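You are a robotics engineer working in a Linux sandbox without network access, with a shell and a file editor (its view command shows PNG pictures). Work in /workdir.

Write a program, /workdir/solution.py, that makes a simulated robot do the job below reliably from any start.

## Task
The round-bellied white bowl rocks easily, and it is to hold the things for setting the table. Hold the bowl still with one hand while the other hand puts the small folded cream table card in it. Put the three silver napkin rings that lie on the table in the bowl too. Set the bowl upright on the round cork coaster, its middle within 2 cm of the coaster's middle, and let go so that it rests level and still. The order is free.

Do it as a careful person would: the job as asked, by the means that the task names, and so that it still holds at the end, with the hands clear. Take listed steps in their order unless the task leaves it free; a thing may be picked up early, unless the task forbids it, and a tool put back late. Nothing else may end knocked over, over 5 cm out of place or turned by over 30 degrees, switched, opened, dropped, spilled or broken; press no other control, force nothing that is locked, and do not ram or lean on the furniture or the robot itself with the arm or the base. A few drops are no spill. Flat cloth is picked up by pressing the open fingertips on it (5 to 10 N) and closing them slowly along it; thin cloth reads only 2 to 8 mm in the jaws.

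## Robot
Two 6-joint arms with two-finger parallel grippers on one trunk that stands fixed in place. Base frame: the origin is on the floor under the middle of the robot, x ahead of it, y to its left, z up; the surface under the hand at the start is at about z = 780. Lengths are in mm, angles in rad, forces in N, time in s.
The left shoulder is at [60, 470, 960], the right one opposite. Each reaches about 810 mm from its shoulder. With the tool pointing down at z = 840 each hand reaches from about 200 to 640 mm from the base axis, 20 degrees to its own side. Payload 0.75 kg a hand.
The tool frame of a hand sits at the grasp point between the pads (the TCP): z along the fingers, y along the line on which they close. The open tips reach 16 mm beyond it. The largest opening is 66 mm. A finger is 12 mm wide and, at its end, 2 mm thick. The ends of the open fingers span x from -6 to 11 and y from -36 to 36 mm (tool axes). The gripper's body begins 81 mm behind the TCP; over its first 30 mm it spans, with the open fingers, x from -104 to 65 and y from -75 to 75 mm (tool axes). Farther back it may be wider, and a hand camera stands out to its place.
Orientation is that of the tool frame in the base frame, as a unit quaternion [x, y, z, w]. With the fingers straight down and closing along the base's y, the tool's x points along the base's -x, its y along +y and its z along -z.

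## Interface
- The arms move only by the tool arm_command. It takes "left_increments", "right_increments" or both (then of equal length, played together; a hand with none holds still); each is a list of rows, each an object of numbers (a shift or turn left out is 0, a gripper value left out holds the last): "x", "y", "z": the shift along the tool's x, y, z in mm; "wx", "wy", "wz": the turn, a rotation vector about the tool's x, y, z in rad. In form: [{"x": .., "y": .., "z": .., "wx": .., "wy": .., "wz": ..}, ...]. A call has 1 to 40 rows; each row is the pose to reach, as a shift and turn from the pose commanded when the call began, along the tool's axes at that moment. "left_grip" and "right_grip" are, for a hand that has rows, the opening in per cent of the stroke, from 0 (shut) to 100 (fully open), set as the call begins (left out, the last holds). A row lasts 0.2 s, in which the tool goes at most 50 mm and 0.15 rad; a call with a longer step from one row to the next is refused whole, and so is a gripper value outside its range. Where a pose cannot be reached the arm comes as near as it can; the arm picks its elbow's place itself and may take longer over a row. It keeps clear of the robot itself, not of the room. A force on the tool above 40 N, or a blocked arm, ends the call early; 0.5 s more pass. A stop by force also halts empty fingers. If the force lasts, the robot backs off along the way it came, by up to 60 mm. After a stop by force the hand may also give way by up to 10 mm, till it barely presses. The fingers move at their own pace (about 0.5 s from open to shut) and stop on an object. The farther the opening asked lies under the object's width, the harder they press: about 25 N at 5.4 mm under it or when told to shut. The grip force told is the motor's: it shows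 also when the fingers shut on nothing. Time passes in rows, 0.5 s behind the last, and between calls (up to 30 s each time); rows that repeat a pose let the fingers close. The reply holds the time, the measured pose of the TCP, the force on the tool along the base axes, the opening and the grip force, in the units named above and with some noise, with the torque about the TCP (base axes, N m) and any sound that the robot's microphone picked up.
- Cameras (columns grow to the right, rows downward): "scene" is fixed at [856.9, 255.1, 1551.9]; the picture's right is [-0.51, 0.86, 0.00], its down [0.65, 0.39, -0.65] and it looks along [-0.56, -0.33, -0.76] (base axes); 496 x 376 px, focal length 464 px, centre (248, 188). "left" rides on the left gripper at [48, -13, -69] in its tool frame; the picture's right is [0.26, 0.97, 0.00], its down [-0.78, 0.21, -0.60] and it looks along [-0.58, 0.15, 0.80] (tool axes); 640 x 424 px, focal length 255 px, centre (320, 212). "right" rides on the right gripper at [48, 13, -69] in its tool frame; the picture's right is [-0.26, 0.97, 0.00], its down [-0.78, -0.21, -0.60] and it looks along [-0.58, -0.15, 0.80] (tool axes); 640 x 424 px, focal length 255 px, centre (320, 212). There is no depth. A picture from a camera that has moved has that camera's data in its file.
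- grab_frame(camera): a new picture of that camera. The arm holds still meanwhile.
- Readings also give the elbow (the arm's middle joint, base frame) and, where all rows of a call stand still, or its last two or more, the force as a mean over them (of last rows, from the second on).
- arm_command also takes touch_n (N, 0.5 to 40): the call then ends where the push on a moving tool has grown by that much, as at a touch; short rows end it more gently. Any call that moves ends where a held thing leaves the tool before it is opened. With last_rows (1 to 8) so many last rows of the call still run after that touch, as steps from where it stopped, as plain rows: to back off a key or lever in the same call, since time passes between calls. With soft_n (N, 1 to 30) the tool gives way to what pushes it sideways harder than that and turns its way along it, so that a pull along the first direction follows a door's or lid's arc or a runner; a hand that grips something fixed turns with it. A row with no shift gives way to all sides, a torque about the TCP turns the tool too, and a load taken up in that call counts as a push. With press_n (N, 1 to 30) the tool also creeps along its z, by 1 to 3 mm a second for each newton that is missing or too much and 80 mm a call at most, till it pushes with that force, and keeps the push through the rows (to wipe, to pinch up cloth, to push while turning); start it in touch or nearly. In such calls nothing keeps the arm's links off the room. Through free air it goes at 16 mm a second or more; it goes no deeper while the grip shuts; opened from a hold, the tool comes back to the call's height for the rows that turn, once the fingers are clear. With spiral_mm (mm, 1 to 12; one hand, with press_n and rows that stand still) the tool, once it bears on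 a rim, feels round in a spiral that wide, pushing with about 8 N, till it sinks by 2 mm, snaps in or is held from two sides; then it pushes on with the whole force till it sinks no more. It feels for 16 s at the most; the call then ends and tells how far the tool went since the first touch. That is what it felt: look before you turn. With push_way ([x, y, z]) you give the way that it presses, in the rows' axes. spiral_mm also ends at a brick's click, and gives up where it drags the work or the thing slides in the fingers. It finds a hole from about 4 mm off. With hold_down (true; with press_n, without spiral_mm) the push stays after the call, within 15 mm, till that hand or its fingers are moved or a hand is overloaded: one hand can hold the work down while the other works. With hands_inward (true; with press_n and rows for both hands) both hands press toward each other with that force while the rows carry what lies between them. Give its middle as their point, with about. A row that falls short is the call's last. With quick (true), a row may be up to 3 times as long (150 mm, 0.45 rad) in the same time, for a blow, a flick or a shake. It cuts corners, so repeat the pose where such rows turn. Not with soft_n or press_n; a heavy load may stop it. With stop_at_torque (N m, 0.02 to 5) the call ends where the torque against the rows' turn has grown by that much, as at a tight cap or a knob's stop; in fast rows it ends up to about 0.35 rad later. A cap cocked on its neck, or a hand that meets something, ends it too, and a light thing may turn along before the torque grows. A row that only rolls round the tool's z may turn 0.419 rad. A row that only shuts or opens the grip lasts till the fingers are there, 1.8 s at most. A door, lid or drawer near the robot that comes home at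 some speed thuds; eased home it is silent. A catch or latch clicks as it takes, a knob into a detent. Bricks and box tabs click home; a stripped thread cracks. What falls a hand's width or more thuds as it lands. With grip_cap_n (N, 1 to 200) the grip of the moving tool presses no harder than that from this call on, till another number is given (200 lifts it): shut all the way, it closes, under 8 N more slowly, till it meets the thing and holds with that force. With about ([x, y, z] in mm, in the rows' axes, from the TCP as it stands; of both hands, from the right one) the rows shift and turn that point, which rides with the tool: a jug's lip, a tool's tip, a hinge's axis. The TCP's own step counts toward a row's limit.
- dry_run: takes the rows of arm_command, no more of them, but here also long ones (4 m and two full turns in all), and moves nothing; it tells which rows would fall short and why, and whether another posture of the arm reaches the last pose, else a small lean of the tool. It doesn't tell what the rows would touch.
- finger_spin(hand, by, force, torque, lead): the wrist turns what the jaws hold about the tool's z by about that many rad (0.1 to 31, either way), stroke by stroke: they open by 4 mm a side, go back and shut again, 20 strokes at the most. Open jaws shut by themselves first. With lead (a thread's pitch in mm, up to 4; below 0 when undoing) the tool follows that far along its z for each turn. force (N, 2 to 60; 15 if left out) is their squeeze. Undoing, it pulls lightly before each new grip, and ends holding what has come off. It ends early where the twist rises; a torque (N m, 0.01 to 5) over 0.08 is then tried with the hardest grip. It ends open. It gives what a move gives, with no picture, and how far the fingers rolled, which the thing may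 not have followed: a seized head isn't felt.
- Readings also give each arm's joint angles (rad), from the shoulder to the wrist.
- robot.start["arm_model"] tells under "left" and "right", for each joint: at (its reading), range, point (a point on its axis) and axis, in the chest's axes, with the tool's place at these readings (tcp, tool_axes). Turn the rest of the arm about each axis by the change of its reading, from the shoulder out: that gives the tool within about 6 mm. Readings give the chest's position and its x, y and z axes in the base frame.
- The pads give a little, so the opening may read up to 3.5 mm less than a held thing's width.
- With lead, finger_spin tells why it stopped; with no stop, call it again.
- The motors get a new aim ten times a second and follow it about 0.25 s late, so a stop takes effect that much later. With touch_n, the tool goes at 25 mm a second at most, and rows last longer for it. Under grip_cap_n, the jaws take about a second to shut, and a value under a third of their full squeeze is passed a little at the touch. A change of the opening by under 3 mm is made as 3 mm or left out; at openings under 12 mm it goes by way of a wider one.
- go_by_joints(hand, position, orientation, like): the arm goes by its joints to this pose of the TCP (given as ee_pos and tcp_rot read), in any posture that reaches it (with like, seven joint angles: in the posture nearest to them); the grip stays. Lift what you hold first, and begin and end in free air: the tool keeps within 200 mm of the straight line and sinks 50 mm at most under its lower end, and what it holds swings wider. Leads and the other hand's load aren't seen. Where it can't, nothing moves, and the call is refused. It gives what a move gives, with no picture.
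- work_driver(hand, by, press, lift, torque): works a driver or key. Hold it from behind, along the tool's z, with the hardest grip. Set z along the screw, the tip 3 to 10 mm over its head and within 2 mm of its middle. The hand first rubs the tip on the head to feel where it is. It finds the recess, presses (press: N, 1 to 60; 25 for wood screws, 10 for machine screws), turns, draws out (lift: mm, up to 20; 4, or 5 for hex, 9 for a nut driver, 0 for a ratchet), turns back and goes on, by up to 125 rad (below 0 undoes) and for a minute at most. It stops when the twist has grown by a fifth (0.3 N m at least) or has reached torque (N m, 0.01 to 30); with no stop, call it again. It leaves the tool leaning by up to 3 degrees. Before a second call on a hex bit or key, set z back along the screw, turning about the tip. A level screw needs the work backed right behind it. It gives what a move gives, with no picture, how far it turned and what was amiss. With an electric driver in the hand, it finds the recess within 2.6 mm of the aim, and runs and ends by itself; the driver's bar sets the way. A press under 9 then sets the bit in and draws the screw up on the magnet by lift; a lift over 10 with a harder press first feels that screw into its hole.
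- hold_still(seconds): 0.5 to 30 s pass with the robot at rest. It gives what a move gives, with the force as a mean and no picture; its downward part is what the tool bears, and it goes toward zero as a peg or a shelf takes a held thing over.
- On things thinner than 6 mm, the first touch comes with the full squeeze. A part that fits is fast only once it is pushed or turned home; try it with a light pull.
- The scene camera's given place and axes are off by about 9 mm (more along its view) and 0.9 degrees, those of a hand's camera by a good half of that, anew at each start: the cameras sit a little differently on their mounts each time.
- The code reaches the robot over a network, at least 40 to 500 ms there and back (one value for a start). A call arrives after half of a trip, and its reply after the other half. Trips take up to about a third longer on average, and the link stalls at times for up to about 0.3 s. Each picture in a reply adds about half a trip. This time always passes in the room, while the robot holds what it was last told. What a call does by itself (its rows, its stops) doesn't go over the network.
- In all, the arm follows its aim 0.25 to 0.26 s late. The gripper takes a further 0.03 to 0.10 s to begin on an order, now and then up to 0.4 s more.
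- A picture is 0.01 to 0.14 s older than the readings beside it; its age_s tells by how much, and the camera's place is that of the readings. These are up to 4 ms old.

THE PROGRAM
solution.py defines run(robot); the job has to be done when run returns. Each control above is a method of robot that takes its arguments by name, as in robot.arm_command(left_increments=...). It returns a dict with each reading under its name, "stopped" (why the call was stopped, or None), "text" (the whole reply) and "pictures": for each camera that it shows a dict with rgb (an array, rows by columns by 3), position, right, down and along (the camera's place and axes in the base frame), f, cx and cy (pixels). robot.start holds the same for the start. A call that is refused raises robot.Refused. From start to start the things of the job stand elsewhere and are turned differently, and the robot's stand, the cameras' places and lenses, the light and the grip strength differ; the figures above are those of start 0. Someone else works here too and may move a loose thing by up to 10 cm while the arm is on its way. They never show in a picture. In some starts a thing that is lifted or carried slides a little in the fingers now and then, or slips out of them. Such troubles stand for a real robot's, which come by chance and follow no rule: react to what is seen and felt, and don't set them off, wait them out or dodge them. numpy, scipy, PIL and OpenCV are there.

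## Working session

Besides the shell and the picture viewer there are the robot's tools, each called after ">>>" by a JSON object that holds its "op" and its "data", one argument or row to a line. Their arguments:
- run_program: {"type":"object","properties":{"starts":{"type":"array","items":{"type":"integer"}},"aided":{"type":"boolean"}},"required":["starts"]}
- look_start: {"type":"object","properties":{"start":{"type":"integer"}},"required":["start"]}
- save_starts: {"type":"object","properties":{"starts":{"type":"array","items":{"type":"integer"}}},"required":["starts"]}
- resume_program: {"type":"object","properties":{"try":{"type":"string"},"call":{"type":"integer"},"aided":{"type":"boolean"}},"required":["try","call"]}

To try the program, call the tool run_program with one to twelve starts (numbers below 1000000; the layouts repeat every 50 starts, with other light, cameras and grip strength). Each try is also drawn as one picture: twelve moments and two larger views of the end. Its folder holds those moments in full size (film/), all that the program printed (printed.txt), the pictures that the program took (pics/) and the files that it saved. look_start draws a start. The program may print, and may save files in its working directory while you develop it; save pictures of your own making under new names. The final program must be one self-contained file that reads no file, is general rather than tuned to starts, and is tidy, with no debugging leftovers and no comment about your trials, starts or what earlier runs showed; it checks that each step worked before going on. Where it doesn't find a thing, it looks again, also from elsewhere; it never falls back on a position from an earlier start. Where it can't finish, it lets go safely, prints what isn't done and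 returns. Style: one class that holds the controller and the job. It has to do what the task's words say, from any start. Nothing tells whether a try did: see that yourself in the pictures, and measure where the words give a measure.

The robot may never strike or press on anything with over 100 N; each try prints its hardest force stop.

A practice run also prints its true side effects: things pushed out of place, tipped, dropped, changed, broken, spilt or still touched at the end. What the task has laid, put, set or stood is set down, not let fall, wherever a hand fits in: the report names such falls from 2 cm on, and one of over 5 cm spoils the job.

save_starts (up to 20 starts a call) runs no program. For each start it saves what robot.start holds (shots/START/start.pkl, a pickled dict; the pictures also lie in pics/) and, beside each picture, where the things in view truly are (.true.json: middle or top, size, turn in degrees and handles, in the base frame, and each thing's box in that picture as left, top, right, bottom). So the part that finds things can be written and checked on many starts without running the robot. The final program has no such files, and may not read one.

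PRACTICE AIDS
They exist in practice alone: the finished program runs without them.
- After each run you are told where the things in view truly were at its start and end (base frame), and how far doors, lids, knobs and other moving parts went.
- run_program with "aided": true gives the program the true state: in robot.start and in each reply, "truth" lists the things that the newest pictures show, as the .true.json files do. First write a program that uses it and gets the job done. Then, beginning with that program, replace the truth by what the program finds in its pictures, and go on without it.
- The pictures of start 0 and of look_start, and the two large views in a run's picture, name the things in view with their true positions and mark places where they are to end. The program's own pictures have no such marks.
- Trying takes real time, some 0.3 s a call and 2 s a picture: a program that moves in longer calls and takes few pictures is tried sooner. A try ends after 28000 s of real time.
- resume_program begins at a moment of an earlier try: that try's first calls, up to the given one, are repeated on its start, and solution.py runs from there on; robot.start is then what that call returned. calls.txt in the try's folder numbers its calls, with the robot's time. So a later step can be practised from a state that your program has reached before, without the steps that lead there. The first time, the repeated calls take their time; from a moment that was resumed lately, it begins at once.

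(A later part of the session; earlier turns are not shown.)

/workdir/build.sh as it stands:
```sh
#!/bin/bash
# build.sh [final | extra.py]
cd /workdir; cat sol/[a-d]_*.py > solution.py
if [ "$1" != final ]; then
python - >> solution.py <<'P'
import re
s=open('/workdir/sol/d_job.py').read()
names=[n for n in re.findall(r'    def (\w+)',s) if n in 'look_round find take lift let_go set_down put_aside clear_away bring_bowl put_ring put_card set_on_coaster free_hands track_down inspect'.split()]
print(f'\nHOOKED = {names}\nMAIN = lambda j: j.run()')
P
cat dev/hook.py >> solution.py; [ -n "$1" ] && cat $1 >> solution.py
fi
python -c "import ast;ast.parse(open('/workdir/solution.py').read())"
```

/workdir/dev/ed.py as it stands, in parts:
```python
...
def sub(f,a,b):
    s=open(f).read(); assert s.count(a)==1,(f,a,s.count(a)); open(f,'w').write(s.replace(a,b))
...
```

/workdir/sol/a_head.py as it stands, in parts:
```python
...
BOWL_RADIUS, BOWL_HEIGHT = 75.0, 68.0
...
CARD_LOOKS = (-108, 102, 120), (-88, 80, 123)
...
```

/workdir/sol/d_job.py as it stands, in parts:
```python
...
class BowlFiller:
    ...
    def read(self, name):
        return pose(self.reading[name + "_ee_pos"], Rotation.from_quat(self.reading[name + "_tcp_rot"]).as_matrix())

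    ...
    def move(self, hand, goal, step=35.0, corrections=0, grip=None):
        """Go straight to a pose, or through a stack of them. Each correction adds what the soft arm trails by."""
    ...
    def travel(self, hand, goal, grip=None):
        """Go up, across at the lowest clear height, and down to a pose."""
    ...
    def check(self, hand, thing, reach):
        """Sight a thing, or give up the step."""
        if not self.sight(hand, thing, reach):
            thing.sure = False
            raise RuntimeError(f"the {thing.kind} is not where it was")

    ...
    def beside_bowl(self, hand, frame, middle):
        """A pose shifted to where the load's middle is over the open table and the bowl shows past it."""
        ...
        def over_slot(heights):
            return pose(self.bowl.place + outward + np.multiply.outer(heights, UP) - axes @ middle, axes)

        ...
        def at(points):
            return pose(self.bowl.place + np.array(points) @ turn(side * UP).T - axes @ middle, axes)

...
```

```bash
cd /workdir; sed -n 420,700p sol/d_job.py
```

```text
    def withdraw(self, hand):
        self.let_go(hand, -95 * self.where(hand)[:3, 2])

    # ------------------------------------------------------------ the job

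    def in_the_way(self, thing, station):
        """Whether a thing hinders the bowl on its way to a station, or the hands at work there."""
        track = np.linspace(self.bowl.place, station, 12)
        if gap(thing, track).min() < BOWL_RADIUS + (22 if thing.kind == "ring" else 28):
            return True
        return thing.kind == "card" and (thing.place[1] < station[1] + 100 or apart(thing.place, station) < 135)

    def choose_station(self):
        """Where the bowl is filled: in easy reach of both hands, with the least to clear away."""
        places = [place for place in [self.bowl.place, *grid(range(350, 401, 10), range(-70, 31, 10), [TABLE])]
                  if 530 < apart(place, self.left.shoulder) < 600 and 340 < place[0] < 405 and place[1] < 31]

        def effort(place):
            clearing = sum((2 if thing.kind == "card" else 1) * self.in_the_way(thing, place) for thing in self.loose)
            return (clearing + 10 * (apart(place, self.coaster.place) < 100) + (place is not self.bowl.place)
                    + apart(place, [360, -15, TABLE]) / 200)

        return min(places, key=effort)

    def put_aside(self, hand):
        """Set a ring or the card down on the nearest free place in easy reach."""
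        thing, here = hand.load, self.where(hand)[:3, 3]
        places = grid(range(320, 561, 15), range(-260, 341, 15), [TABLE])
        yaws = bearing(places - hand.shoulder) - lean_and_yaw(hand.grasp[:3, :3])[1]
        frames = pose(places, turn(np.outer(yaws, UP)))
        costs = (self.strain(hand, frames @ hand.grasp, 66) + 0.15 * apart(places, here)
                 + np.maximum(apart(places, hand.shoulder) - 555, 0))
        for i in np.argsort(costs)[:np.isfinite(costs).sum()]:
            trial = moved(thing, places[i], frames[i, :3, :3])
            near = [gap(other, carried(frames[i], body(thing))).min() for other in self.obstacles([thing])]
            if min(near) > 35 and not self.in_the_way(trial, self.station):
                self.set_down(hand, frames[i])
                return self.withdraw(hand)
        raise RuntimeError(f"there is no free place for the {thing.kind}")

    def clear_away(self, thing):
        """Move a ring or the card out of the way of the bowl and the hands."""
        hand = self.take(thing)
        self.lift(hand)
        self.put_aside(hand)

    def held_side(self, place):
        """Where the right hand holds the bowl at a station: about opposite the left hand's way in."""
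        return bearing(place - self.left.shoulder) - 12 * DEG

    def bring_bowl(self):
        """Move the bowl to the station."""
        hand = self.take(self.bowl)
        self.lift(hand)
        empty = len(self.slots) == len(RING_SLOTS)
        yaw = self.held_side(self.station) - empty * bearing(hand.grasp[:3, 3])
        self.set_down(hand, pose(self.station, turn(yaw * UP)))
        self.withdraw(hand)

    def slot_place(self, slot):
        return self.bowl.place + slot.radius * heading(slot.side + bearing(self.bowl.axes[:, 0])) + slot.height * UP

    def tick_off(self, thing, slot=None):
        """Strike a thing from the loose ones, and the slot that it fills from the free ones."""
        self.loose = [other for other in self.loose if other is not thing]
        if slot is not None:
            self.slots.remove(slot)

    def beside_bowl(self, hand, frame, middle):
        """A pose shifted to where the load's middle is over the open table and the bowl shows past it."""
        here, load = self.where(hand)[:3, 3], carried(frame, [middle])[0]
        sides = lean_and_yaw(frame[:3, :3])[1] + np.array([-115, -48, 48, 115]) * DEG
        places = self.bowl.place - 120 * heading(sides)
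        frames = shifted(frame, (places - load) * [1, 1, 0])
        costs = (self.strain(hand, frames, 46) + 0.2 * apart(places, here)
                 + np.maximum(PLATFORM_EDGE + 115 - places[:, 0], 0))
        return frames[costs.argmin()]

    def put_ring(self, ring):
        """Take a ring and lower it into a slot in the bowl, or first bring it nearer if it can't lean right."""
        hand = self.take(ring)
        self.lift(hand)
        slot, axes, amiss = self.ring_drop(hand, hand.grasp)
        if amiss > slot.slack + 3 * DEG:
            return self.put_aside(hand)
        outward = self.slot_place(slot) - self.bowl.place - slot.height * UP
        middle = carried(np.linalg.inv(hand.grasp), body(ring)).mean(0)
        axes = self.within_reach(hand, self.bowl.place + outward + 100 * UP, middle, axes)[:3, :3]

        def over_slot(heights):
            return pose(self.bowl.place + outward + np.multiply.outer(heights, UP) - axes @ middle, axes)

        self.travel(hand, self.beside_bowl(hand, over_slot(BOWL_HEIGHT + 40), middle))
        self.check(hand, self.bowl, 40)
        self.move(hand, over_slot([BOWL_HEIGHT + 40, slot.height + 35]), 18, 1)
        self.check(hand, self.bowl, 20)
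        self.move(hand, over_slot(slot.height + 25 * amiss + 4 * ring.lying), 7, 2)
        ring.place, ring.sure = self.bowl.place, False
        self.let_go(hand, 115 * UP - 0.4 * outward)
        self.check(hand, self.bowl, 25)
        if not shows_ring(hand.view, self.slot_place(slot)):
            raise RuntimeError("the ring doesn't show in the bowl")
        self.tick_off(ring, slot)

    def put_card(self):
        """The right hand holds the bowl while the left one lays the card in, rolled onto its side."""
        self.take(self.bowl)
        hand = self.take(self.card)
        self.lift(hand)
        side = bearing(self.bowl.axes[:, 0])
        middle = carried(np.linalg.inv(hand.grasp), [body(self.card)[:, 2].max() / 2 * UP])[0]
        roll = -50 * DEG if self.card.lying and hand.grasp[1, 1] < 0 else 50 * DEG  # the free leaf goes underneath
        axes = leaning(side + np.pi / 2, roll) @ pointing_down(side) @ pitched(20 * DEG)

        def at(points):
            return pose(self.bowl.place + np.array(points) @ turn(side * UP).T - axes @ middle, axes)

        self.travel(hand, at(CARD_LOOKS[0]))
        sighted = self.sight(hand, self.bowl, 40)
        self.move(hand, at(CARD_LOOKS[1]), 12, 1)
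        self.check(hand, self.bowl, 15 if sighted else 40)
        self.move(hand, at(CARD_ENTRY), 16, 1)
        self.move(hand, at(CARD_REST), 10, 2)
        self.card.place, self.card.sure = self.bowl.place, False
        self.let_go(hand, -110 * axes[:, 2])
        self.set_grip(hand, 100)
        self.sight(hand, self.bowl, 25)
        if not shows_card(hand.view, self.bowl):
            raise RuntimeError("the card doesn't show in the bowl")
        self.tick_off(self.card)

    def set_on_coaster(self):
        """Carry the bowl to the coaster, stopping beside it for a look, and let go."""
        self.park(self.left)
        hand = self.right if self.right.load is not None else self.take(self.bowl)
        self.lift(hand)
        sides = np.arange(-200, 0, 5) * DEG
        turns = turn(np.outer(sides - bearing(hand.grasp[:3, 3]), UP))

        def short_by(distance, height):
            return pose(self.coaster.place + (COASTER_HEIGHT + height) * UP - distance * heading(sides), turns)

        above = handling(self.bowl).lift
        costs = sum(self.strain(hand, frames @ hand.grasp, 30, [self.coaster])
                    for frames in (short_by(0, 0), short_by(55, above)))
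        costs += 0.15 * abs(wrap(bearing(turns[..., 0]) - bearing(self.bowl.axes[:, 0]))) / DEG
        rim = carried(short_by(55, above), body(self.bowl))[..., 0]
        costs += np.maximum(rim.max(1) - DECOR_EDGE + 25, 0) + np.maximum(PLATFORM_EDGE + 25 - rim.min(1), 0)
        best = costs.argmin()
        if not np.isfinite(costs[best]):
            raise RuntimeError("the bowl can't be brought over the coaster")
        for distance, reach in (55, 35), (38, 15):
            self.travel(hand, short_by(distance, above)[best] @ hand.grasp)
            self.check(hand, self.coaster, reach)
        self.set_down(hand, short_by(0, 0)[best])
        self.placed = True
        self.withdraw(hand)

    def inspect(self):
        """Look from the side, where the coaster shows under the bowl, whether the bowl stands on its middle."""
        hand, yaws = self.right, np.arange(-180, 180, 15) * DEG
        frames = pose(self.bowl.place + 140 * UP - 125 * heading(yaws), pointing_down(yaws) @ pitched(32 * DEG))
        costs = self.strain(hand, frames, 66) + 0.5 * np.maximum(NEAR_REACH - self.stretch(hand, frames), 0)
        for i in peaks(frames[:, :3, 3], 1 / (1 + costs), 4, 70):
            self.travel(hand, frames[i], grip=100)
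            place = coaster_under(hand.view, self.bowl) if self.sight(hand, self.bowl, 40) else None
            if place is not None:
                self.coaster.place = place
                return apart(place, self.bowl.place) < CENTRED
        self.placed = self.bowl.sure = self.coaster.sure = False
        raise RuntimeError("the coaster doesn't show under the bowl")

    def track_down(self, thing):
        """Find a thing whose place is in doubt. A ring or the card that was last near the bowl may be in it."""
        if thing.kind in ("bowl", "coaster"):
            if not self.find(thing):
                raise RuntimeError(f"the {thing.kind} is nowhere to be seen")
            return
        near = apart(thing.place, self.bowl.place) < BOWL_RADIUS + 20
        slots = self.slots if near and thing.kind == "ring" else [None]
        if near and self.look_round(self.bowl, self.bowl.place):
            view = self.right.view
            for slot in slots:
                if shows_ring(view, self.slot_place(slot)) if slot else shows_card(view, self.bowl):
                    return self.tick_off(thing, slot)
        if not self.find(thing):
            self.lost.append(thing)
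            self.tick_off(thing, slots[0])

    def next_step(self):
        """Do what is due: bowl to the station, rings in, card in, bowl on the coaster."""
        for thing in self.obstacles():
            if not thing.sure:
                self.track_down(thing)
        if not self.loose:
            if not self.placed:
                self.set_on_coaster()
            self.placed = self.finished = self.inspect()
            return
        if self.station is None:
            self.station = self.choose_station()
        if len(self.slots) == len(RING_SLOTS):
            self.bowl.axes = turn(self.held_side(self.station) * UP)
        hindering = [thing for thing in self.loose if self.in_the_way(thing, self.station)]
        rings = [thing for thing in self.loose if thing.kind == "ring"]
        if apart(self.bowl.place, self.station) > 22:
            if hindering:
                self.clear_away(min(hindering, key=lambda thing: self.best_grip(thing)[2]))
            else:
                self.bring_bowl()
        elif rings:
            self.put_ring(min(rings, key=lambda ring: (ring.lying, self.best_grip(ring)[2])))
        elif hindering:
            self.clear_away(self.card)
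        else:
            self.put_card()

    def free_hands(self):
        """After a mishap: get clear, and put what is still held back where it came from."""
        for hand in self.hands:
            here = self.where(hand)
            if hand.load is None and here[2, 3] < 930:
                self.set_grip(hand, max(self.opening(hand) / 0.66 - 1, 55))
                self.move(hand, backed(here, 95), 15)
            elif hand.load is not None:
                if hand.load is not self.bowl and apart(here[:3, 3], self.bowl.place) < BOWL_RADIUS:
                    self.move(hand, backed(here, 70), 15)
                home = frame_of(hand.load)
                if here[2, 3] > (home @ hand.grasp)[2, 3] + 8:
                    self.set_down(hand, home)
                hand.load.sure = False
                self.withdraw(hand)

    def attempt(self, *steps):
        """Do some steps in turn, and keep count of the mishaps."""
        try:
            for step in steps:
                step()
            self.setbacks = 0
        except (RuntimeError, self.robot.Refused) as trouble:
            print(f"Mishap: {trouble}.")
            self.setbacks += 1

    def get_ready(self):
        self.survey()
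        for hand in self.hands:
            if not self.calibrate(hand):
                self.park(hand)
                self.calibrate(hand)

    def get_clear(self):
        for hand in self.hands:
            self.park(hand)

    def run(self):
        """Do the job, trying again after mishaps; end with the hands clear and tell how it went."""
        self.attempt(self.get_ready)
        for _ in range(MOST_STEPS):
            if self.finished or self.setbacks >= MOST_SETBACKS:
                break
            self.attempt(*[self.free_hands] * bool(self.setbacks), self.next_step)
        for _ in range(MOST_SETBACKS):
            self.attempt(*[self.free_hands] * (not self.finished), self.get_clear)
            if not self.setbacks:
                break
        undone = [f"a {thing.kind} is not in the bowl" for thing in self.loose]
        undone += [f"a {thing.kind} was lost from sight" for thing in self.lost]
        undone += ["the bowl was not seen on the middle of the coaster"] * (not self.finished)
        print(f"Not done: {'; '.join(undone)}." if undone else "Done: the filled bowl stands on the coaster.")


def run(robot):
    BowlFiller(robot).run()
```

```bash
cd /workdir; diff sol_v4/d_job.py sol/d_job.py; diff sol_v4/a_head.py sol/a_head.py; cat dev/x_res.py; cat dev/mk_res.py; cat dev/hook.py; cat dev/falls.sh; cat dev/ed.py; ls runs | tail -20
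```

```text
93,94c93,95
<         """Go straight to a pose. Each correction adds what the soft arm trails its command by."""
<         goal = pose(goal[:3, 3] - hand.rise * UP, turn(-hand.lean) @ goal[:3, :3])
---
>         """Go straight to a pose, or through a stack of them. Each correction adds what the soft arm trails by."""
>         goals = pose(goal[..., :3, 3] - hand.rise * UP, turn(-hand.lean) @ goal[..., :3, :3]).reshape(-1, 4, 4)
>         pace = (min(step, 25), 0.08) if hand.load is not None else (step, 0.11)
96,97c97,98
<             aim, read = goal, self.read(hand.name)
<             if attempt and np.linalg.norm(read[:3, 3] - goal[:3, 3]) < 2.5:
---
>             aims, read = goals[-1:] if attempt else goals, self.read(hand.name)
>             if attempt and np.linalg.norm(read[:3, 3] - goals[-1, :3, 3]) < 2.5:
101,106c102,106
<                 aim = pose(goal[:3, 3] + trail, hand.aim[:3, :3] @ read[:3, :3].T @ goal[:3, :3])
<             wrist = backed(aim, WRIST)[:3, 3] - hand.shoulder
<             aim = shifted(aim, wrist * min((ARM - 9) / np.linalg.norm(wrist) - 1, 0))
<             gently = hand.load is not None
<             frames = self.way(hand, hand.aim, aim, min(step, 25) if gently else step, 0.08 if gently else 0.11)
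<             self.command(hand, np.concatenate([frames, frames[-1:]]), grip)
---
>                 aims = pose(aims[:, :3, 3] + trail, hand.aim[:3, :3] @ read[:3, :3].T @ aims[:, :3, :3])
>             wrists = backed(aims, WRIST)[:, :3, 3] - hand.shoulder
>             aims = shifted(aims, wrists * np.minimum((ARM - 9) / self.stretch(hand, aims) - 1, 0)[:, None])
>             legs = [self.way(hand, start, end, *pace) for start, end in zip([hand.aim, *aims], aims)]
>             self.command(hand, np.concatenate([*legs, aims[-1:]]), grip)
487a488,497
>     def beside_bowl(self, hand, frame, middle):
>         """A pose shifted to where the load's middle is over the open table and the bowl shows past it."""
>         here, load = self.where(hand)[:3, 3], carried(frame, [middle])[0]
>         sides = lean_and_yaw(frame[:3, :3])[1] + np.array([-115, -48, 48, 115]) * DEG
>         places = self.bowl.place - 120 * heading(sides)
>         frames = shifted(frame, (places - load) * [1, 1, 0])
>         costs = (self.strain(hand, frames, 46) + 0.2 * apart(places, here)
>                  + np.maximum(PLATFORM_EDGE + 115 - places[:, 0], 0))
>         return frames[costs.argmin()]
> 
499,500c509,510
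<         def over_slot(height):
<             return pose(self.bowl.place + outward + height * UP - axes @ middle, axes)
---
>         def over_slot(heights):
>             return pose(self.bowl.place + outward + np.multiply.outer(heights, UP) - axes @ middle, axes)
502,506c512,515
<         self.travel(hand, over_slot(BOWL_HEIGHT + 62))
<         self.move(hand, over_slot(BOWL_HEIGHT + 45), 12)
<         self.check(hand, self.bowl, 35)
<         self.move(hand, over_slot(BOWL_HEIGHT + 12), 10, 1)
<         self.check(hand, self.bowl, 15)
---
>         self.travel(hand, self.beside_bowl(hand, over_slot(BOWL_HEIGHT + 40), middle))
>         self.check(hand, self.bowl, 40)
>         self.move(hand, over_slot([BOWL_HEIGHT + 40, slot.height + 35]), 18, 1)
>         self.check(hand, self.bowl, 20)
525,526c534,535
<         def on_the_way(step):
<             return pose(self.bowl.place + turn(side * UP) @ CARD_WAY[step] - axes @ middle, axes)
---
>         def at(points):
>             return pose(self.bowl.place + np.array(points) @ turn(side * UP).T - axes @ middle, axes)
528,535c537,542
<         self.travel(hand, on_the_way(0))
<         sighted = False
<         for step in range(1, len(CARD_WAY)):
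<             if step == 3 and not sighted:
<                 raise RuntimeError("the bowl can't be seen past the card")
<             self.move(hand, on_the_way(step), 12, step > 1)
<             if step <= 3:
<                 sighted |= self.sight(hand, self.bowl, 15 if sighted else 40)
---
>         self.travel(hand, at(CARD_LOOKS[0]))
>         sighted = self.sight(hand, self.bowl, 40)
>         self.move(hand, at(CARD_LOOKS[1]), 12, 1)
>         self.check(hand, self.bowl, 15 if sighted else 40)
>         self.move(hand, at(CARD_ENTRY), 16, 1)
>         self.move(hand, at(CARD_REST), 10, 2)
57c57,59
< CARD_WAY = (-130, 50, 122), (-78, 15, 138), (-52, 0, 128), (-30, -12, 113), (-8, -12, 92), (0, -12, 76)
---
> CARD_LOOKS = (-108, 102, 120), (-88, 80, 123)
> CARD_ENTRY = (-52, 8, 123), (-30, -12, 113), (-10, -12, 101)
> CARD_REST = (0, -12, 76)
def MAIN(s):
    restore(s); hand=s.left; side=bearing(s.bowl.axes[:,0])
    middle=carried(np.linalg.inv(hand.grasp),[27.5*UP])[0]
    axes=leaning(side+np.pi/2,50*DEG)@pointing_down(side)@pitched(20*DEG)
    at=lambda p: pose(s.bowl.place+np.array(p)@turn(side*UP).T-axes@middle,axes)
    got=[]; cmd=s.command; s.command=lambda h,f,g=None: got.append(f)
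    _print('trail',turn(-side*UP)@(hand.aim[:3,3]-s.read('left')[:3,3]))
    s.move(hand,at(CARD_ENTRY),16,1); s.command=cmd; F=got[0]
    def st(tag):
        T=s.robot.grab_frame(camera='scene')['truth']; s.robot.grab_frame(camera='right'); g=lambda n:[t for t in T if t['name']==n][0]
        est=turn(-side*UP)@(carried(s.where(hand),[middle])[0]-s.bowl.place)
        _print(tag,'true',turn(-side*UP)@(np.array(g('table card')['centre'])-on_table(g('cereal bowl')['centre'])),g('table card')['tilt'],round(g('table card')['yaw']-side/DEG),'est',est,s.opening(hand))
    st(0)
    for a,b in((0,5),(5,7),(7,8),(8,9),(9,10)):
        try: s.command(hand,F[a:b])
        except RuntimeError as e: _print(e)
        st(b)
# mk_res.py RUN IDX body.py : solution that restores the left/right hand state of picture IDX and runs body
import sys,pickle,subprocess,base64,re,numpy as np
run,idx,body=sys.argv[1:4]
L=pickle.load(open(f'/workdir/runs/{run}/log2.pkl','rb')); l=L[int(idx)]
line=[x for x in open(f'/workdir/runs/{run}/trace.txt') if f'#{idx} bowl' in x][0]; print(line.strip(),'call',l['call'])
blob=base64.b64encode(pickle.dumps((l['hands'],l['r']))).decode()
P=[float(x) for x in re.search(r'\[(.*?)\]',line).group(1).split()]
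open('/tmp/extra.py','w').write(f'''
import base64
def restore(j):
    H,r=pickle.loads(base64.b64decode("{blob}")); j.reading=r
    for h in j.hands: vars(h).update(vars(H[h.name]))
    j.card,j.bowl=j.left.load,j.right.load; j.loose=[j.card]; j.slots=[]; j.coaster=make_thing('coaster',[450,-340,780])
    j.bowl.place=on_table({P})
BowlFiller.read0=BowlFiller.read
BowlFiller.read=lambda s,n: s.read0(n) if n+'_ee_pos' in s.reading else np.eye(4)
'''+open(body).read())
subprocess.run(['/workdir/build.sh','/tmp/extra.py'])


# ==== dev hook
import pickle, time, traceback
np.set_printoptions(precision=0, suppress=True, linewidth=200)
LOG = []; TRACE = []; _job = []
def _say(*a): TRACE.append(f"{_job[0].reading.get('clock', 0):6.1f} c{_calls[0]:3d} " + " ".join(map(str, a)))
_calls = [0]
class _Robot:
    def __init__(s, r): s.r = r; s.start = r.start; s.Refused = r.Refused
    def __getattr__(s, n):
        f = getattr(s.r, n)
        def g(**k):
            out = f(**k); _calls[0] += 1
            if n == 'grab_frame':
                j = _job[0]; c = k['camera']; p = out['pictures'][c]
                LOG.append(dict(cam=c, call=_calls[0], pic={**p, 'rgb': cv2.imencode('.png', np.asarray(p['rgb']))[1]}, truth=out.get('truth'), fits=[], r={a: b for a, b in j.reading.items() if a not in ('pictures', 'truth')}, hands={h.name: pickle.loads(pickle.dumps(SimpleNamespace(**{**vars(h), 'view': None}))) for h in j.hands}))
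            elif n == 'arm_command':
                h = 'left' if 'left_increments' in k else 'right'
                ex = [l for l in out['text'].split('\n') if not l.startswith(('left_', 'right_', 'clock', 'chest')) and 'allow' not in l and 'so far' not in l]
                _say('      cmd', h[0], len(k[h + '_increments']), np.array(out[h + '_ee_pos']), 'o', out[h + '_opening'], 'F', np.array(out[h + '_contact_force']), *ex)
            return out
        return g
def _wrap(name):
    f = getattr(BowlFiller, name)
    def g(s, *a, **k):
        _say(name, *[getattr(x, 'name', None) or f"{x.kind}{x.place[:2]}" for x in a if isinstance(x, SimpleNamespace)])
        return f(s, *a, **k)
    setattr(BowlFiller, name, g)
for _n in HOOKED: _wrap(_n)
_seek = seek
def seek(view, thing, reach, *a, **k):
    t = time.process_time(); f = _seek(view, thing, reach, *a, **k)
    if f is None: _say('    seek', thing.kind, reach, 'none'); return f
    ol = outline_of(view, moved(thing, f.place, f.axes))[0][0]
    if thing.kind in ('bowl', 'coaster'): ol = ol @ f.turn.T
    if LOG: LOG[-1]['fits'].append((thing.kind, f.quality, project(view, f.place + ol)[0] if len(ol) else np.zeros((0, 2))))
    _say('    seek', f'#{len(LOG) - 1}', thing.kind + 'L' * thing.lying, reach, f'q{f.quality:.2f} s{f.seen:.2f}', f.place, 'd', f.place - thing.place, 'tilt', np.cross(f.axes[:, 2], UP)[:2] / DEG, f'{time.process_time() - t:.1f}s')
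    return f
def _note(f):
    def g(view, x):
        r = f(view, x); _say('    ', f.__name__, r, *([x.place] if f.__name__ == 'coaster_under' else [])); return r
    return g
shows_ring, shows_card, coaster_under = map(_note, (shows_ring, shows_card, coaster_under))
_cal = BowlFiller.calibrate
def _c(s, h): r = _cal(s, h); _say('calibrate', r); return r
BowlFiller.calibrate = _c
_let_go = BowlFiller.let_go
def _lg(s, hand, *a):
    def st(tag):
        T = s.robot.grab_frame(camera='scene').get('truth')
        if not any(t['name'] == 'cereal bowl' for t in T or ()): return
        b = [t for t in T if t['name'] == 'cereal bowl'][0]; R = turn(-bearing(s.bowl.axes[:, 0]) * UP); c = np.array(b['centre']) * [1, 1, 0]
        _say('  TRUE', tag, 'bowl', np.array(b['centre']), 'tilt', b['tilt'], *[f"{t['name'][-4:]}{R @ (np.array(t['centre']) - c)}t{t['tilt']}" for t in T if t['name'] in ('napkin ring', 'table card') and apart(np.array(t['centre']), c) < 85])
    into = AIDED and (hand.load is s.bowl or apart(s.where(hand)[:3, 3], s.bowl.place) < 70)
    if into: st('before ' + hand.load.kind)
    _let_go(s, hand, *a)
    if into: st('after')
BowlFiller.let_go = _lg
_print = print
def print(*a):
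    if not str(a[0]).startswith('Done'): _say('PRINT', *a); _print(f'c{_calls[0]}', *a)
def run(robot):
    global AIDED; AIDED = bool(robot.start.get('truth'))
    j = BowlFiller(_Robot(robot)); _job.append(j)
    try: MAIN(j)
    except Exception: _print(traceback.format_exc()[-700:])
    finally:
        pickle.dump(LOG, open('log2.pkl', 'wb')); open('trace.txt', 'w').write('\n'.join(TRACE) + '\n')
#!/bin/bash
# falls.sh RUNGLOB : per release, the things that moved
python - "$1" <<'P'
import glob,re,sys,numpy as np
for d in sorted(glob.glob('/workdir/runs/'+sys.argv[1]),key=lambda d:int(d.split('start')[-1])):
    L=[l for l in open(d+'/trace.txt') if 'TRUE' in l]; out=[]; L=[l for i,l in enumerate(L) if 'after' in l or i+1<len(L) and 'after' in L[i+1]]
    P=lambda l:[(k,np.array([float(x) for x in v.split()]),t) for k,v,t in re.findall(r'(ring|card)\[([^\]]*)\]t(\d+)',l)]
    for a,b in zip(L[::2],L[1::2]):
        kind=a.split('before ')[1][:4]
        if kind=='bowl': continue
        A=[x for x in P(a) if x[0]==kind]; B=[x for x in P(b) if x[0]==kind]
        if not A or not B: out.append(kind[0]+'?'); continue
        n=max(A,key=lambda x:x[1][2]); m=min(B,key=lambda x:np.linalg.norm(x[1][:2]-n[1][:2]))
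        out.append(f"{kind[0]}({n[1][0]:.0f},{n[1][1]:.0f},{n[1][2]-780:.0f})t{n[2]}>{m[1][2]-780:.0f}t{m[2]}"+''.join(f' B{t}' for t in re.findall(r'tilt (\d+)',a+b) if int(t)>1))
    print(d.split('start')[-1],*out)
P
A,B,C,D='sol/a_head.py','sol/b_shapes.py','sol/c_vision.py','sol/d_job.py'
def sub(f,a,b):
    s=open(f).read(); assert s.count(a)==1,(f,a,s.count(a)); open(f,'w').write(s.replace(a,b))
def between(f,a,b,new):
    s=open(f).read(); assert s.count(a)==1,(f,a,s.count(a)); i=s.index(a); j=s.index(b,i+1) if b else len(s); open(f,'w').write(s[:i]+new+s[j:])
037_start108
037_start109
037_start110
037_start111
037_start112
038_start107
038_start111
038_start36
038_start37
038_start62
039_start107
039_start113
039_start114
039_start115
039_start116
039_start117
039_start118
039_start119
040_start113
041_start113
```

```bash
cd /workdir; python - <<'P'
exec(open('dev/ed.py').read())
sub(A,"""CARD_LOOKS = (-108, 102, 120), (-88, 80, 123)
CARD_ENTRY = (-52, 8, 123), (-30, -12, 113), (-10, -12, 101)
""","""CARD_LOOKS = (-108, 102, 136), (-88, 80, 128)
CARD_ENTRY = (-55, 5, 130), (-32, -12, 109), (-10, -12, 97)
""")
sub(D,"""        self.travel(hand, self.beside_bowl(hand, over_slot(BOWL_HEIGHT + 40), middle))
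        self.check(hand, self.bowl, 40)
        self.move(hand, over_slot([BOWL_HEIGHT + 40, slot.height + 35]), 18, 1)
""","""        self.travel(hand, self.beside_bowl(hand, over_slot(BOWL_HEIGHT + 50), middle))
        self.check(hand, self.bowl, 40)
        self.move(hand, over_slot([BOWL_HEIGHT + 50, slot.height + 28]), 18)
""")
sub(D,"""        self.move(hand, at(CARD_LOOKS[1]), 12, 1)
""","""        self.move(hand, at(CARD_LOOKS[1]), 12)
""")
sub(D,"""        self.move(hand, at(CARD_ENTRY), 16, 1)
""","""        self.move(hand, at(CARD_ENTRY), 16)
""")
P
./build.sh; python dev/mock.py "range(6)" 2>&1 | tail -8
```

```text
0 [360. -20.] cL40> bR3 rL0 rL6 rL7 bR4 cL0 | 90 6 clear_aw 585 0.48 put_asid
1 [360. -40.] bR4 rL2 rL0 rL21 bR4 cL9 | 80 24 set_on_c 589 0.62 inspect
2 [360. -20.] bR1 rL0 rL1 rL5 bR4 cL9 | 76 26 put_ring 585 0.64 put_ring
3 [360. -20.] rR14> bR1 rR0 rL1 rL5 bR4 cL35 | 88 23 put_asid 586 0.47 put_asid
4 [360. -20.] bR2 rL0 rL0 rL11 bR4 cL8 | 78 16 set_on_c 571 0.38 put_ring
5 [360. -20.] cL3> bR0 rL0 rL6 rR8 bR4 cL0 | 89 24 put_ring 586 0.41 put_ring
```

>>> {"op": "run_program", "data": {
  "starts": [113,119,107,120,121,122,123,124],
  "aided": true
}}

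```text
start 113: the program ran to its end; ended at 230 s after 158 calls; force stops 0; side effects: none; picture: runs/042_start113/film.png
truly, at the start (base frame, mm): cereal bowl middle [460.0, -106.0, 814.0], turned 32.0 degrees; table card middle [259.0, 84.0, 808.0], turned 79.0 degrees; bowl top [460.0, -106.0, 788.0], turned 32.0 degrees; napkin ring middle [340.0, 47.0, 794.0], turned 112.0 degrees; napkin ring middle [387.0, 157.0, 794.0], turned -59.0 degrees; napkin ring middle [486.0, 156.0, 794.0], turned -101.0 degrees; coaster top [440.0, -339.0, 786.0], turned 51.0 degrees; coaster middle [440.0, -339.0, 783.0], turned 51.0 degrees
truly, at the end (base frame, mm): cereal bowl middle [443.0, -335.0, 820.0], turned 21.0 degrees; table card middle [436.0, -327.0, 850.0], turned 111.0 degrees; bowl top [443.0, -335.0, 794.0], turned 21.0 degrees; napkin ring middle [450.0, -309.0, 822.0], turned 21.0 degrees; napkin ring middle [430.0, -336.0, 808.0], turned 0.0 degrees; napkin ring middle [474.0, -353.0, 826.0], turned -103.0 degrees; coaster top [440.0, -339.0, 786.0], turned 51.0 degrees; coaster middle [440.0, -339.0, 783.0], turned 51.0 degrees
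truly, parts that move: lighter gas slider slides from 0 (shut) to 12 (open) mm: 0 at the start, 0 to 0 on the way, 0 at the end
c108 Mishap: the card is not where it was.

start 119: the program ran to its end; ended at 408 s after 256 calls; force stops 0; side effects: none; picture: runs/042_start119/film.png
truly, at the start (base frame, mm): cereal bowl middle [440.0, -88.0, 814.0], turned -87.0 degrees; table card middle [270.0, 224.0, 808.0], turned 19.0 degrees; bowl top [440.0, -88.0, 788.0], turned -87.0 degrees; napkin ring middle [565.0, 68.0, 794.0], turned 150.0 degrees; napkin ring middle [304.0, 307.0, 794.0], turned 20.0 degrees; napkin ring middle [439.0, 202.0, 794.0], turned -52.0 degrees; coaster top [438.0, -301.0, 786.0], turned 91.0 degrees; coaster middle [438.0, -301.0, 783.0], turned 91.0 degrees; thin coverless book middle [743.0, -89.0, 865.0], turned 0.0 degrees; glue-stained coverless book middle [741.0, -60.0, 860.0], turned 0.0 degrees; tall coverless book middle [743.0, -28.0, 864.0], turned 0.0 degrees; short pale coverless book middle [743.0, 1.0, 854.0], turned 0.0 degrees
truly, at the end (base frame, mm): cereal bowl middle [429.0, -283.0, 820.0], turned -119.0 degrees; table card middle [418.0, -284.0, 843.0], turned -78.0 degrees; bowl top [429.0, -283.0, 794.0], turned -119.0 degrees; napkin ring middle [447.0, -253.0, 829.0], turned 89.0 degrees; napkin ring middle [459.0, -299.0, 827.0], turned 88.0 degrees; napkin ring middle [417.0, -285.0, 808.0], turned -4.0 degrees; coaster top [438.0, -300.0, 786.0], turned 91.0 degrees; coaster middle [438.0, -300.0, 783.0], turned 91.0 degrees; lighter gas slider middle [589.0, -621.0, 802.0], slid to 0.0 (shut 0.0, open 12.0); green candle lighter middle [675.0, -627.0, 790.0], turned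 0.0 degrees
truly, parts that move: lighter gas slider slides from 0 (shut) to 12 (open) mm: 0 at the start, 0 to 0 on the way, 0 at the end; lighter trigger slides from 0 (shut) to 9 (open) mm: -0 at the start, -0 to -0 on the way, -0 at the end
c102 Mishap: the card slipped out of the left hand.
c137 Mishap: the card slipped out of the left hand.
c179 Mishap: the card is not where it was.
c223 Mishap: the bowl slid in the right hand.

start 107: the program ran to its end; ended at 231 s after 147 calls; force stops 0; side effects: none; picture: runs/042_start107/film.png
truly, at the start (base frame, mm): cereal bowl middle [453.0, -124.0, 814.0], turned 13.0 degrees; table card middle [288.0, 31.0, 808.0], turned -172.0 degrees; bowl top [453.0, -124.0, 788.0], turned 13.0 degrees; napkin ring middle [583.0, 8.0, 794.0], turned -84.0 degrees; napkin ring middle [289.0, 127.0, 794.0], turned -97.0 degrees; napkin ring middle [403.0, 233.0, 794.0], turned -138.0 degrees; coaster top [456.0, -326.0, 786.0], turned -64.0 degrees; coaster middle [456.0, -326.0, 783.0], turned -64.0 degrees; dark carved bookend middle [739.0, 74.0, 878.0], turned -180.0 degrees
truly, at the end (base frame, mm): cereal bowl middle [454.0, -326.0, 820.0], turned -3.0 degrees; table card middle [442.0, -332.0, 846.0], turned -64.0 degrees; bowl top [454.0, -326.0, 794.0], turned -3.0 degrees; napkin ring middle [469.0, -292.0, 831.0], turned -169.0 degrees; napkin ring middle [484.0, -342.0, 826.0], turned 19.0 degrees; napkin ring middle [442.0, -326.0, 808.0], turned -43.0 degrees; coaster top [456.0, -326.0, 786.0], turned -64.0 degrees; coaster middle [456.0, -326.0, 783.0], turned -64.0 degrees; medium white pumpkin middle [645.0, 365.0, 833.0], turned -172.0 degrees

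start 120: the program ran to its end; ended at 214 s after 147 calls; force stops 0; side effects: none; picture: runs/042_start120/film.png
truly, at the start (base frame, mm): cereal bowl middle [357.0, -97.0, 814.0], turned 62.0 degrees; table card middle [293.0, 89.0, 808.0], turned 108.0 degrees; bowl top [357.0, -97.0, 788.0], turned 62.0 degrees; napkin ring middle [430.0, 87.0, 794.0], turned -95.0 degrees; napkin ring middle [313.0, 308.0, 794.0], turned -101.0 degrees; napkin ring middle [422.0, 228.0, 794.0], turned 100.0 degrees; coaster top [443.0, -344.0, 786.0], turned 155.0 degrees; medium white pumpkin middle [645.0, 415.0, 833.0], turned -172.0 degrees; coaster middle [443.0, -344.0, 783.0], turned 155.0 degrees; dark carved bookend middle [739.0, 124.0, 878.0], turned -180.0 degrees
truly, at the end (base frame, mm): cereal bowl middle [445.0, -343.0, 820.0], turned 37.0 degrees; table card middle [435.0, -348.0, 843.0], turned 115.0 degrees; bowl top [445.0, -343.0, 794.0], turned 37.0 degrees; napkin ring middle [459.0, -310.0, 830.0], turned -110.0 degrees; napkin ring middle [433.0, -345.0, 808.0], turned -56.0 degrees; napkin ring middle [477.0, -355.0, 826.0], turned 93.0 degrees; coaster top [443.0, -344.0, 786.0], turned 155.0 degrees; coaster middle [443.0, -344.0, 783.0], turned 155.0 degrees; lighter gas slider middle [589.0, -671.0, 802.0], slid to 0.0 (shut 0.0, open 12.0)
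truly, parts that move: lighter gas slider slides from 0 (shut) to 12 (open) mm: 0 at the start, 0 to 0 on the way, 0 at the end
c120 Mishap: the bowl slipped out of the right hand.

start 121: the program ran to its end; ended at 233 s after 160 calls; force stops 0; side effects: none; picture: runs/042_start121/film.png
truly, at the start (base frame, mm): cereal bowl middle [355.0, -133.0, 814.0], turned 142.0 degrees; table card middle [392.0, 82.0, 808.0], turned 98.0 degrees; bowl top [355.0, -133.0, 788.0], turned 142.0 degrees; napkin ring middle [589.0, 62.0, 794.0], turned 105.0 degrees; napkin ring middle [394.0, 214.0, 794.0], turned -29.0 degrees; napkin ring middle [525.0, 164.0, 794.0], turned -42.0 degrees; coaster top [330.0, -396.0, 786.0], turned 125.0 degrees; coaster middle [330.0, -396.0, 783.0], turned 125.0 degrees
truly, at the end (base frame, mm): cereal bowl middle [326.0, -399.0, 820.0], turned 112.0 degrees; table card middle [315.0, -404.0, 845.0], turned 106.0 degrees; bowl top [326.0, -399.0, 794.0], turned 112.0 degrees; napkin ring middle [348.0, -372.0, 829.0], turned 22.0 degrees; napkin ring middle [314.0, -399.0, 808.0], turned 14.0 degrees; napkin ring middle [353.0, -422.0, 827.0], turned -27.0 degrees; coaster middle [330.0, -396.0, 783.0], turned 125.0 degrees; medium white pumpkin middle [645.0, 415.0, 833.0], turned -172.0 degrees

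start 122: the program ran to its end; ended at 298 s after 183 calls; force stops 0; side effects: none; picture: runs/042_start122/film.png
truly, at the start (base frame, mm): cereal bowl middle [297.0, -38.0, 814.0], turned -93.0 degrees; table card middle [363.0, 120.0, 808.0], turned -113.0 degrees; bowl top [297.0, -38.0, 788.0], turned -93.0 degrees; napkin ring middle [403.0, 251.0, 794.0], turned -18.0 degrees; napkin ring middle [356.0, 323.0, 794.0], turned 91.0 degrees; napkin ring middle [521.0, 311.0, 794.0], turned -161.0 degrees; coaster top [292.0, -229.0, 786.0], turned -101.0 degrees; coaster middle [292.0, -229.0, 783.0], turned -101.0 degrees
truly, at the end (base frame, mm): cereal bowl middle [298.0, -228.0, 820.0], turned -159.0 degrees; table card middle [286.0, -228.0, 844.0], turned -98.0 degrees; bowl top [298.0, -228.0, 794.0], turned -159.0 degrees; napkin ring middle [286.0, -223.0, 810.0], turned -4.0 degrees; napkin ring middle [316.0, -258.0, 826.0], turned 57.0 degrees; napkin ring middle [327.0, -211.0, 829.0], turned 86.0 degrees; coaster top [292.0, -229.0, 786.0], turned -101.0 degrees; coaster middle [292.0, -229.0, 783.0], turned -101.0 degrees; medium white pumpkin middle [645.0, 465.0, 833.0], turned -172.0 degrees; lighter gas slider middle [589.0, -621.0, 802.0], slid to 0.0 (shut 0.0, open 12.0); green candle lighter middle [675.0, -627.0, 790.0], turned 0.0 degrees
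truly, parts that move: lighter gas slider slides from 0 (shut) to 12 (open) mm: 0 at the start, 0 to 0 on the way, 0 at the end
c20 Mishap: the bowl slid in the right hand.
c104 Mishap: the card slipped out of the left hand.
c121 Mishap: the card is not where it was.
c134 Mishap: the card slipped out of the left hand.

start 123: the program ran to its end; ended at 255 s after 163 calls; force stops 0; side effects: none; picture: runs/042_start123/film.png
truly, at the start (base frame, mm): cereal bowl middle [324.0, -204.0, 814.0], turned -104.0 degrees; table card middle [391.0, 147.0, 808.0], turned -113.0 degrees; bowl top [324.0, -204.0, 788.0], turned -104.0 degrees; napkin ring middle [509.0, -3.0, 794.0], turned -58.0 degrees; napkin ring middle [295.0, 198.0, 794.0], turned 21.0 degrees; napkin ring middle [486.0, 173.0, 794.0], turned 127.0 degrees; coaster top [503.0, -344.0, 786.0], turned 101.0 degrees; coaster middle [503.0, -344.0, 783.0], turned 101.0 degrees; dark carved bookend middle [739.0, 124.0, 878.0], turned -180.0 degrees; short tan coverless book middle [742.0, -16.0, 853.0], turned 0.0 degrees
truly, at the end (base frame, mm): cereal bowl middle [502.0, -341.0, 820.0], turned -139.0 degrees; table card middle [489.0, -338.0, 845.0], turned -100.0 degrees; bowl top [502.0, -341.0, 794.0], turned -139.0 degrees; napkin ring middle [531.0, -319.0, 827.0], turned -103.0 degrees; napkin ring middle [489.0, -339.0, 808.0], turned 67.0 degrees; napkin ring middle [522.0, -369.0, 827.0], turned 125.0 degrees; coaster top [503.0, -344.0, 786.0], turned 101.0 degrees; coaster middle [503.0, -344.0, 783.0], turned 101.0 degrees; medium white pumpkin middle [645.0, 415.0, 833.0], turned -172.0 degrees; lighter gas slider middle [589.0, -671.0, 802.0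], slid to 0.0 (shut 0.0, open 12.0); shed antler middle [591.0, 712.0, 861.0], turned 84.0 degrees; green candle lighter middle [675.0, -677.0, 790.0], turned 0.0 degrees
truly, parts that move: lighter gas slider slides from 0 (shut) to 12 (open) mm: 0 at the start, 0 to 0 on the way, 0 at the end; lighter trigger slides from 0 (shut) to 9 (open) mm: -0 at the start, -0 to -0 on the way, -0 at the end
c80 Mishap: the ring slipped out of the left hand.
c134 Mishap: the bowl slid in the right hand.

start 124: the program ran to its end; ended at 328 s after 204 calls; force stops 0; side effects: none; picture: runs/042_start124/film.png
truly, at the start (base frame, mm): cereal bowl middle [498.0, -142.0, 814.0], turned 54.0 degrees; table card middle [377.0, 36.0, 808.0], turned 85.0 degrees; bowl top [498.0, -142.0, 788.0], turned 54.0 degrees; napkin ring middle [623.0, 50.0, 794.0], turned -3.0 degrees; napkin ring middle [517.0, 107.0, 794.0], turned -71.0 degrees; napkin ring middle [426.0, 201.0, 794.0], turned 48.0 degrees; coaster top [458.0, -456.0, 786.0], turned 155.0 degrees; coaster middle [458.0, -456.0, 783.0], turned 155.0 degrees
truly, at the end (base frame, mm): cereal bowl middle [455.0, -454.0, 820.0], turned 41.0 degrees; table card middle [450.0, -446.0, 849.0], turned 101.0 degrees; bowl top [455.0, -454.0, 794.0], turned 41.0 degrees; napkin ring middle [481.0, -426.0, 829.0], turned -125.0 degrees; napkin ring middle [482.0, -476.0, 826.0], turned -108.0 degrees; napkin ring middle [444.0, -451.0, 808.0], turned 111.0 degrees; coaster top [458.0, -456.0, 786.0], turned 155.0 degrees; coaster middle [458.0, -456.0, 783.0], turned 155.0 degrees
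c19 Mishap: the card is not where it was.
c132 Mishap: the card slipped out of the left hand.
```

```bash
cd /workdir; dev/falls.sh '042_*'; grep -n "" runs/042_start119/trace.txt | sed -n '/c21[0-9] set_on_coaster/,$p' | cut -c1-230 | head -80
```

```text
107 r(1,-12,26)t5>22t0 r(26,24,45)t23>41t30 r(-29,24,49)t22>46t33 c(0,-15,79)t51>60t83
113 r(2,-10,26)t11>22t0 r(20,23,48)t24>40t27 r(-24,25,47)t14>35t55 c(-7,-6,86)t52>66t75
119 r(0,-11,25)t8>22t0 r(31,21,46)t23>42t32 r(-24,26,43)t24>43t24 c(-0,-9,78)t50>59t89
120 r(-0,-10,27)t14>22t0 r(27,23,46)t25>41t26 r(-24,26,46)t17>45t20 c(5,-11,78)t51>59t91
121 r(-1,-12,25)t8>22t0 r(29,19,41)t22>41t30 B7 r(-21,28,46)t21>45t20 c(6,-11,76)t51>62t84
122 r(-0,-9,27)t13>22t0 r(29,20,43)t25>40t28 r(-24,27,48)t16>46t19 c(7,-12,72)t51>59t89
123 r(-1,-11,25)t8>22t0 r(30,20,46)t21>40t26 r(-24,27,48)t22>45t40 c(0,-11,79)t51>60t86
124 r(2,-13,27)t9>22t0 r(24,21,47)t16>41t24 r(-30,23,50)t24>47t37 c(-9,-15,87)t53>63t81
```

```bash
cd /workdir; for s in 119 122 124; do echo == $s; grep -B7 "PRINT Mishap: the card slipped" runs/042_start$s/trace.txt | cut -c1-200; done
```

```text
== 119
 148.1 c 97       cmd l 5 [305. 231. 856.] o 46.5 F [ 3. -0.  6.]
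 150.1 c 98     seek #34 card 15 q0.72 s1.00 [272. 221. 780.] d [-2. -0.  0.] tilt [0. 0.] 0.0s
 150.1 c 99       cmd l 5 [290. 229. 824.] o 46.5 F [ 3. -1.  6.]
 152.0 c100       cmd l 5 [289. 229. 822.] o 21.7 F [3. 0. 3.]
 155.6 c100 lift left
 155.6 c101       cmd l 5 [284. 232. 850.] o 22.6 F [ -1.   0. -10.]
 157.7 c102       cmd l 24 [356. 184. 894.] o 0.3 F [-6.  2. -0.] stopped in row 12 (left hand): the held thing left the tool; the commanded pose is now the measured one
 161.5 c102 PRINT Mishap: the card slipped out of the left hand.
--
 210.6 c131 lift left
 210.6 c132       cmd l 4 [308. 198. 844.] o 22.9 F [  1.  -0. -10.]
 212.1 c133       cmd l 29 [421. 139. 924.] o 24.5 F [-18.   7.  -0.]
 218.5 c134     seek #43 bowl 40 q0.94 s0.24 [360. -16. 781.] d [-1.  0.  1.] tilt [-0. -0.] 0.1s
 218.5 c135       cmd l 4 [409. 115. 921.] o 24.5 F [ 4. -1.  5.]
 220.3 c136     seek #44 bowl 15 q0.93 s0.39 [360. -15. 781.] d [-0.  1.  1.] tilt [-0. -0.] 0.0s
 220.3 c137       cmd l 12 [375.  83. 904.] o 11.2 F [-2. -0. -1.] stopped in row 4 (left hand): the held thing left the tool; the commanded pose is now the measured one
 222.3 c137 PRINT Mishap: the card slipped out of the left hand.
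== 122
 153.8 c 99       cmd l 5 [373. 157. 855.] o 46.2 F [-12.   9.   2.]
 156.0 c100     seek #34 card 15 q0.61 s1.00 [367. 122. 778.] d [ 0. -3. -2.] tilt [-0. -0.] 0.0s
 156.0 c101       cmd l 5 [375. 142. 824.] o 46.2 F [-11.   9.   4.]
 158.1 c102       cmd l 5 [376. 140. 824.] o 19.0 F [-9.  6.  4.]
 161.8 c102 lift left
 161.8 c103       cmd l 5 [372. 144. 843.] o 19.4 F [ -2.   0. -10.]
 163.5 c104       cmd l 14 [406. 119. 907.] o 0.0 F [ 7. -3.  1.] stopped in row 9 (left hand): the held thing left the tool; the commanded pose is now the measured one
 166.8 c104 PRINT Mishap: the card slipped out of the left hand.
--
 209.9 c131       cmd l 5 [437.  72. 825.] o 46.1 F [-12.  12.   3.]
 212.0 c132       cmd l 5 [438.  70. 825.] o 19.7 F [-4.  5.  3.]
 215.7 c132 lift left
 215.7 c133       cmd l 5 [436.  74. 842.] o 19.5 F [-0.  0. -9.]
 217.4 c133 put_aside left
 217.4 c133 set_down left
 217.4 c134       cmd l 9 [430. 114. 854.] o 0.0 F [ 3. -3.  1.] stopped in row 7 (left hand): the held thing left the tool; the commanded pose is now the measured one
 220.2 c134 PRINT Mishap: the card slipped out of the left hand.
== 124
 200.9 c127     seek #39 card 35 q0.84 s1.00 [423. 101. 783.] d [-2.  1.  3.] tilt [0. 1.] 0.1s
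 200.9 c128       cmd l 5 [398. 124. 851.] o 46.5 F [-8. 10.  3.]
 202.9 c129     seek #40 card 15 q0.69 s1.00 [422. 101. 779.] d [ 2. -0. -1.] tilt [-0.  0.] 0.0s
 202.9 c130       cmd l 5 [408. 114. 817.] o 46.5 F [-7.  9.  4.]
 205.0 c131       cmd l 5 [409. 113. 817.] o 23.9 F [-8. 11.  3.]
 208.0 c131 lift left
 208.0 c132       cmd l 5 [407. 115. 839.] o 7.8 F [ 3. -3.  1.] stopped in row 5 (left hand): the held thing left the tool; the commanded pose is now the measured one
 210.3 c132 PRINT Mishap: the card slipped out of the left hand.
```

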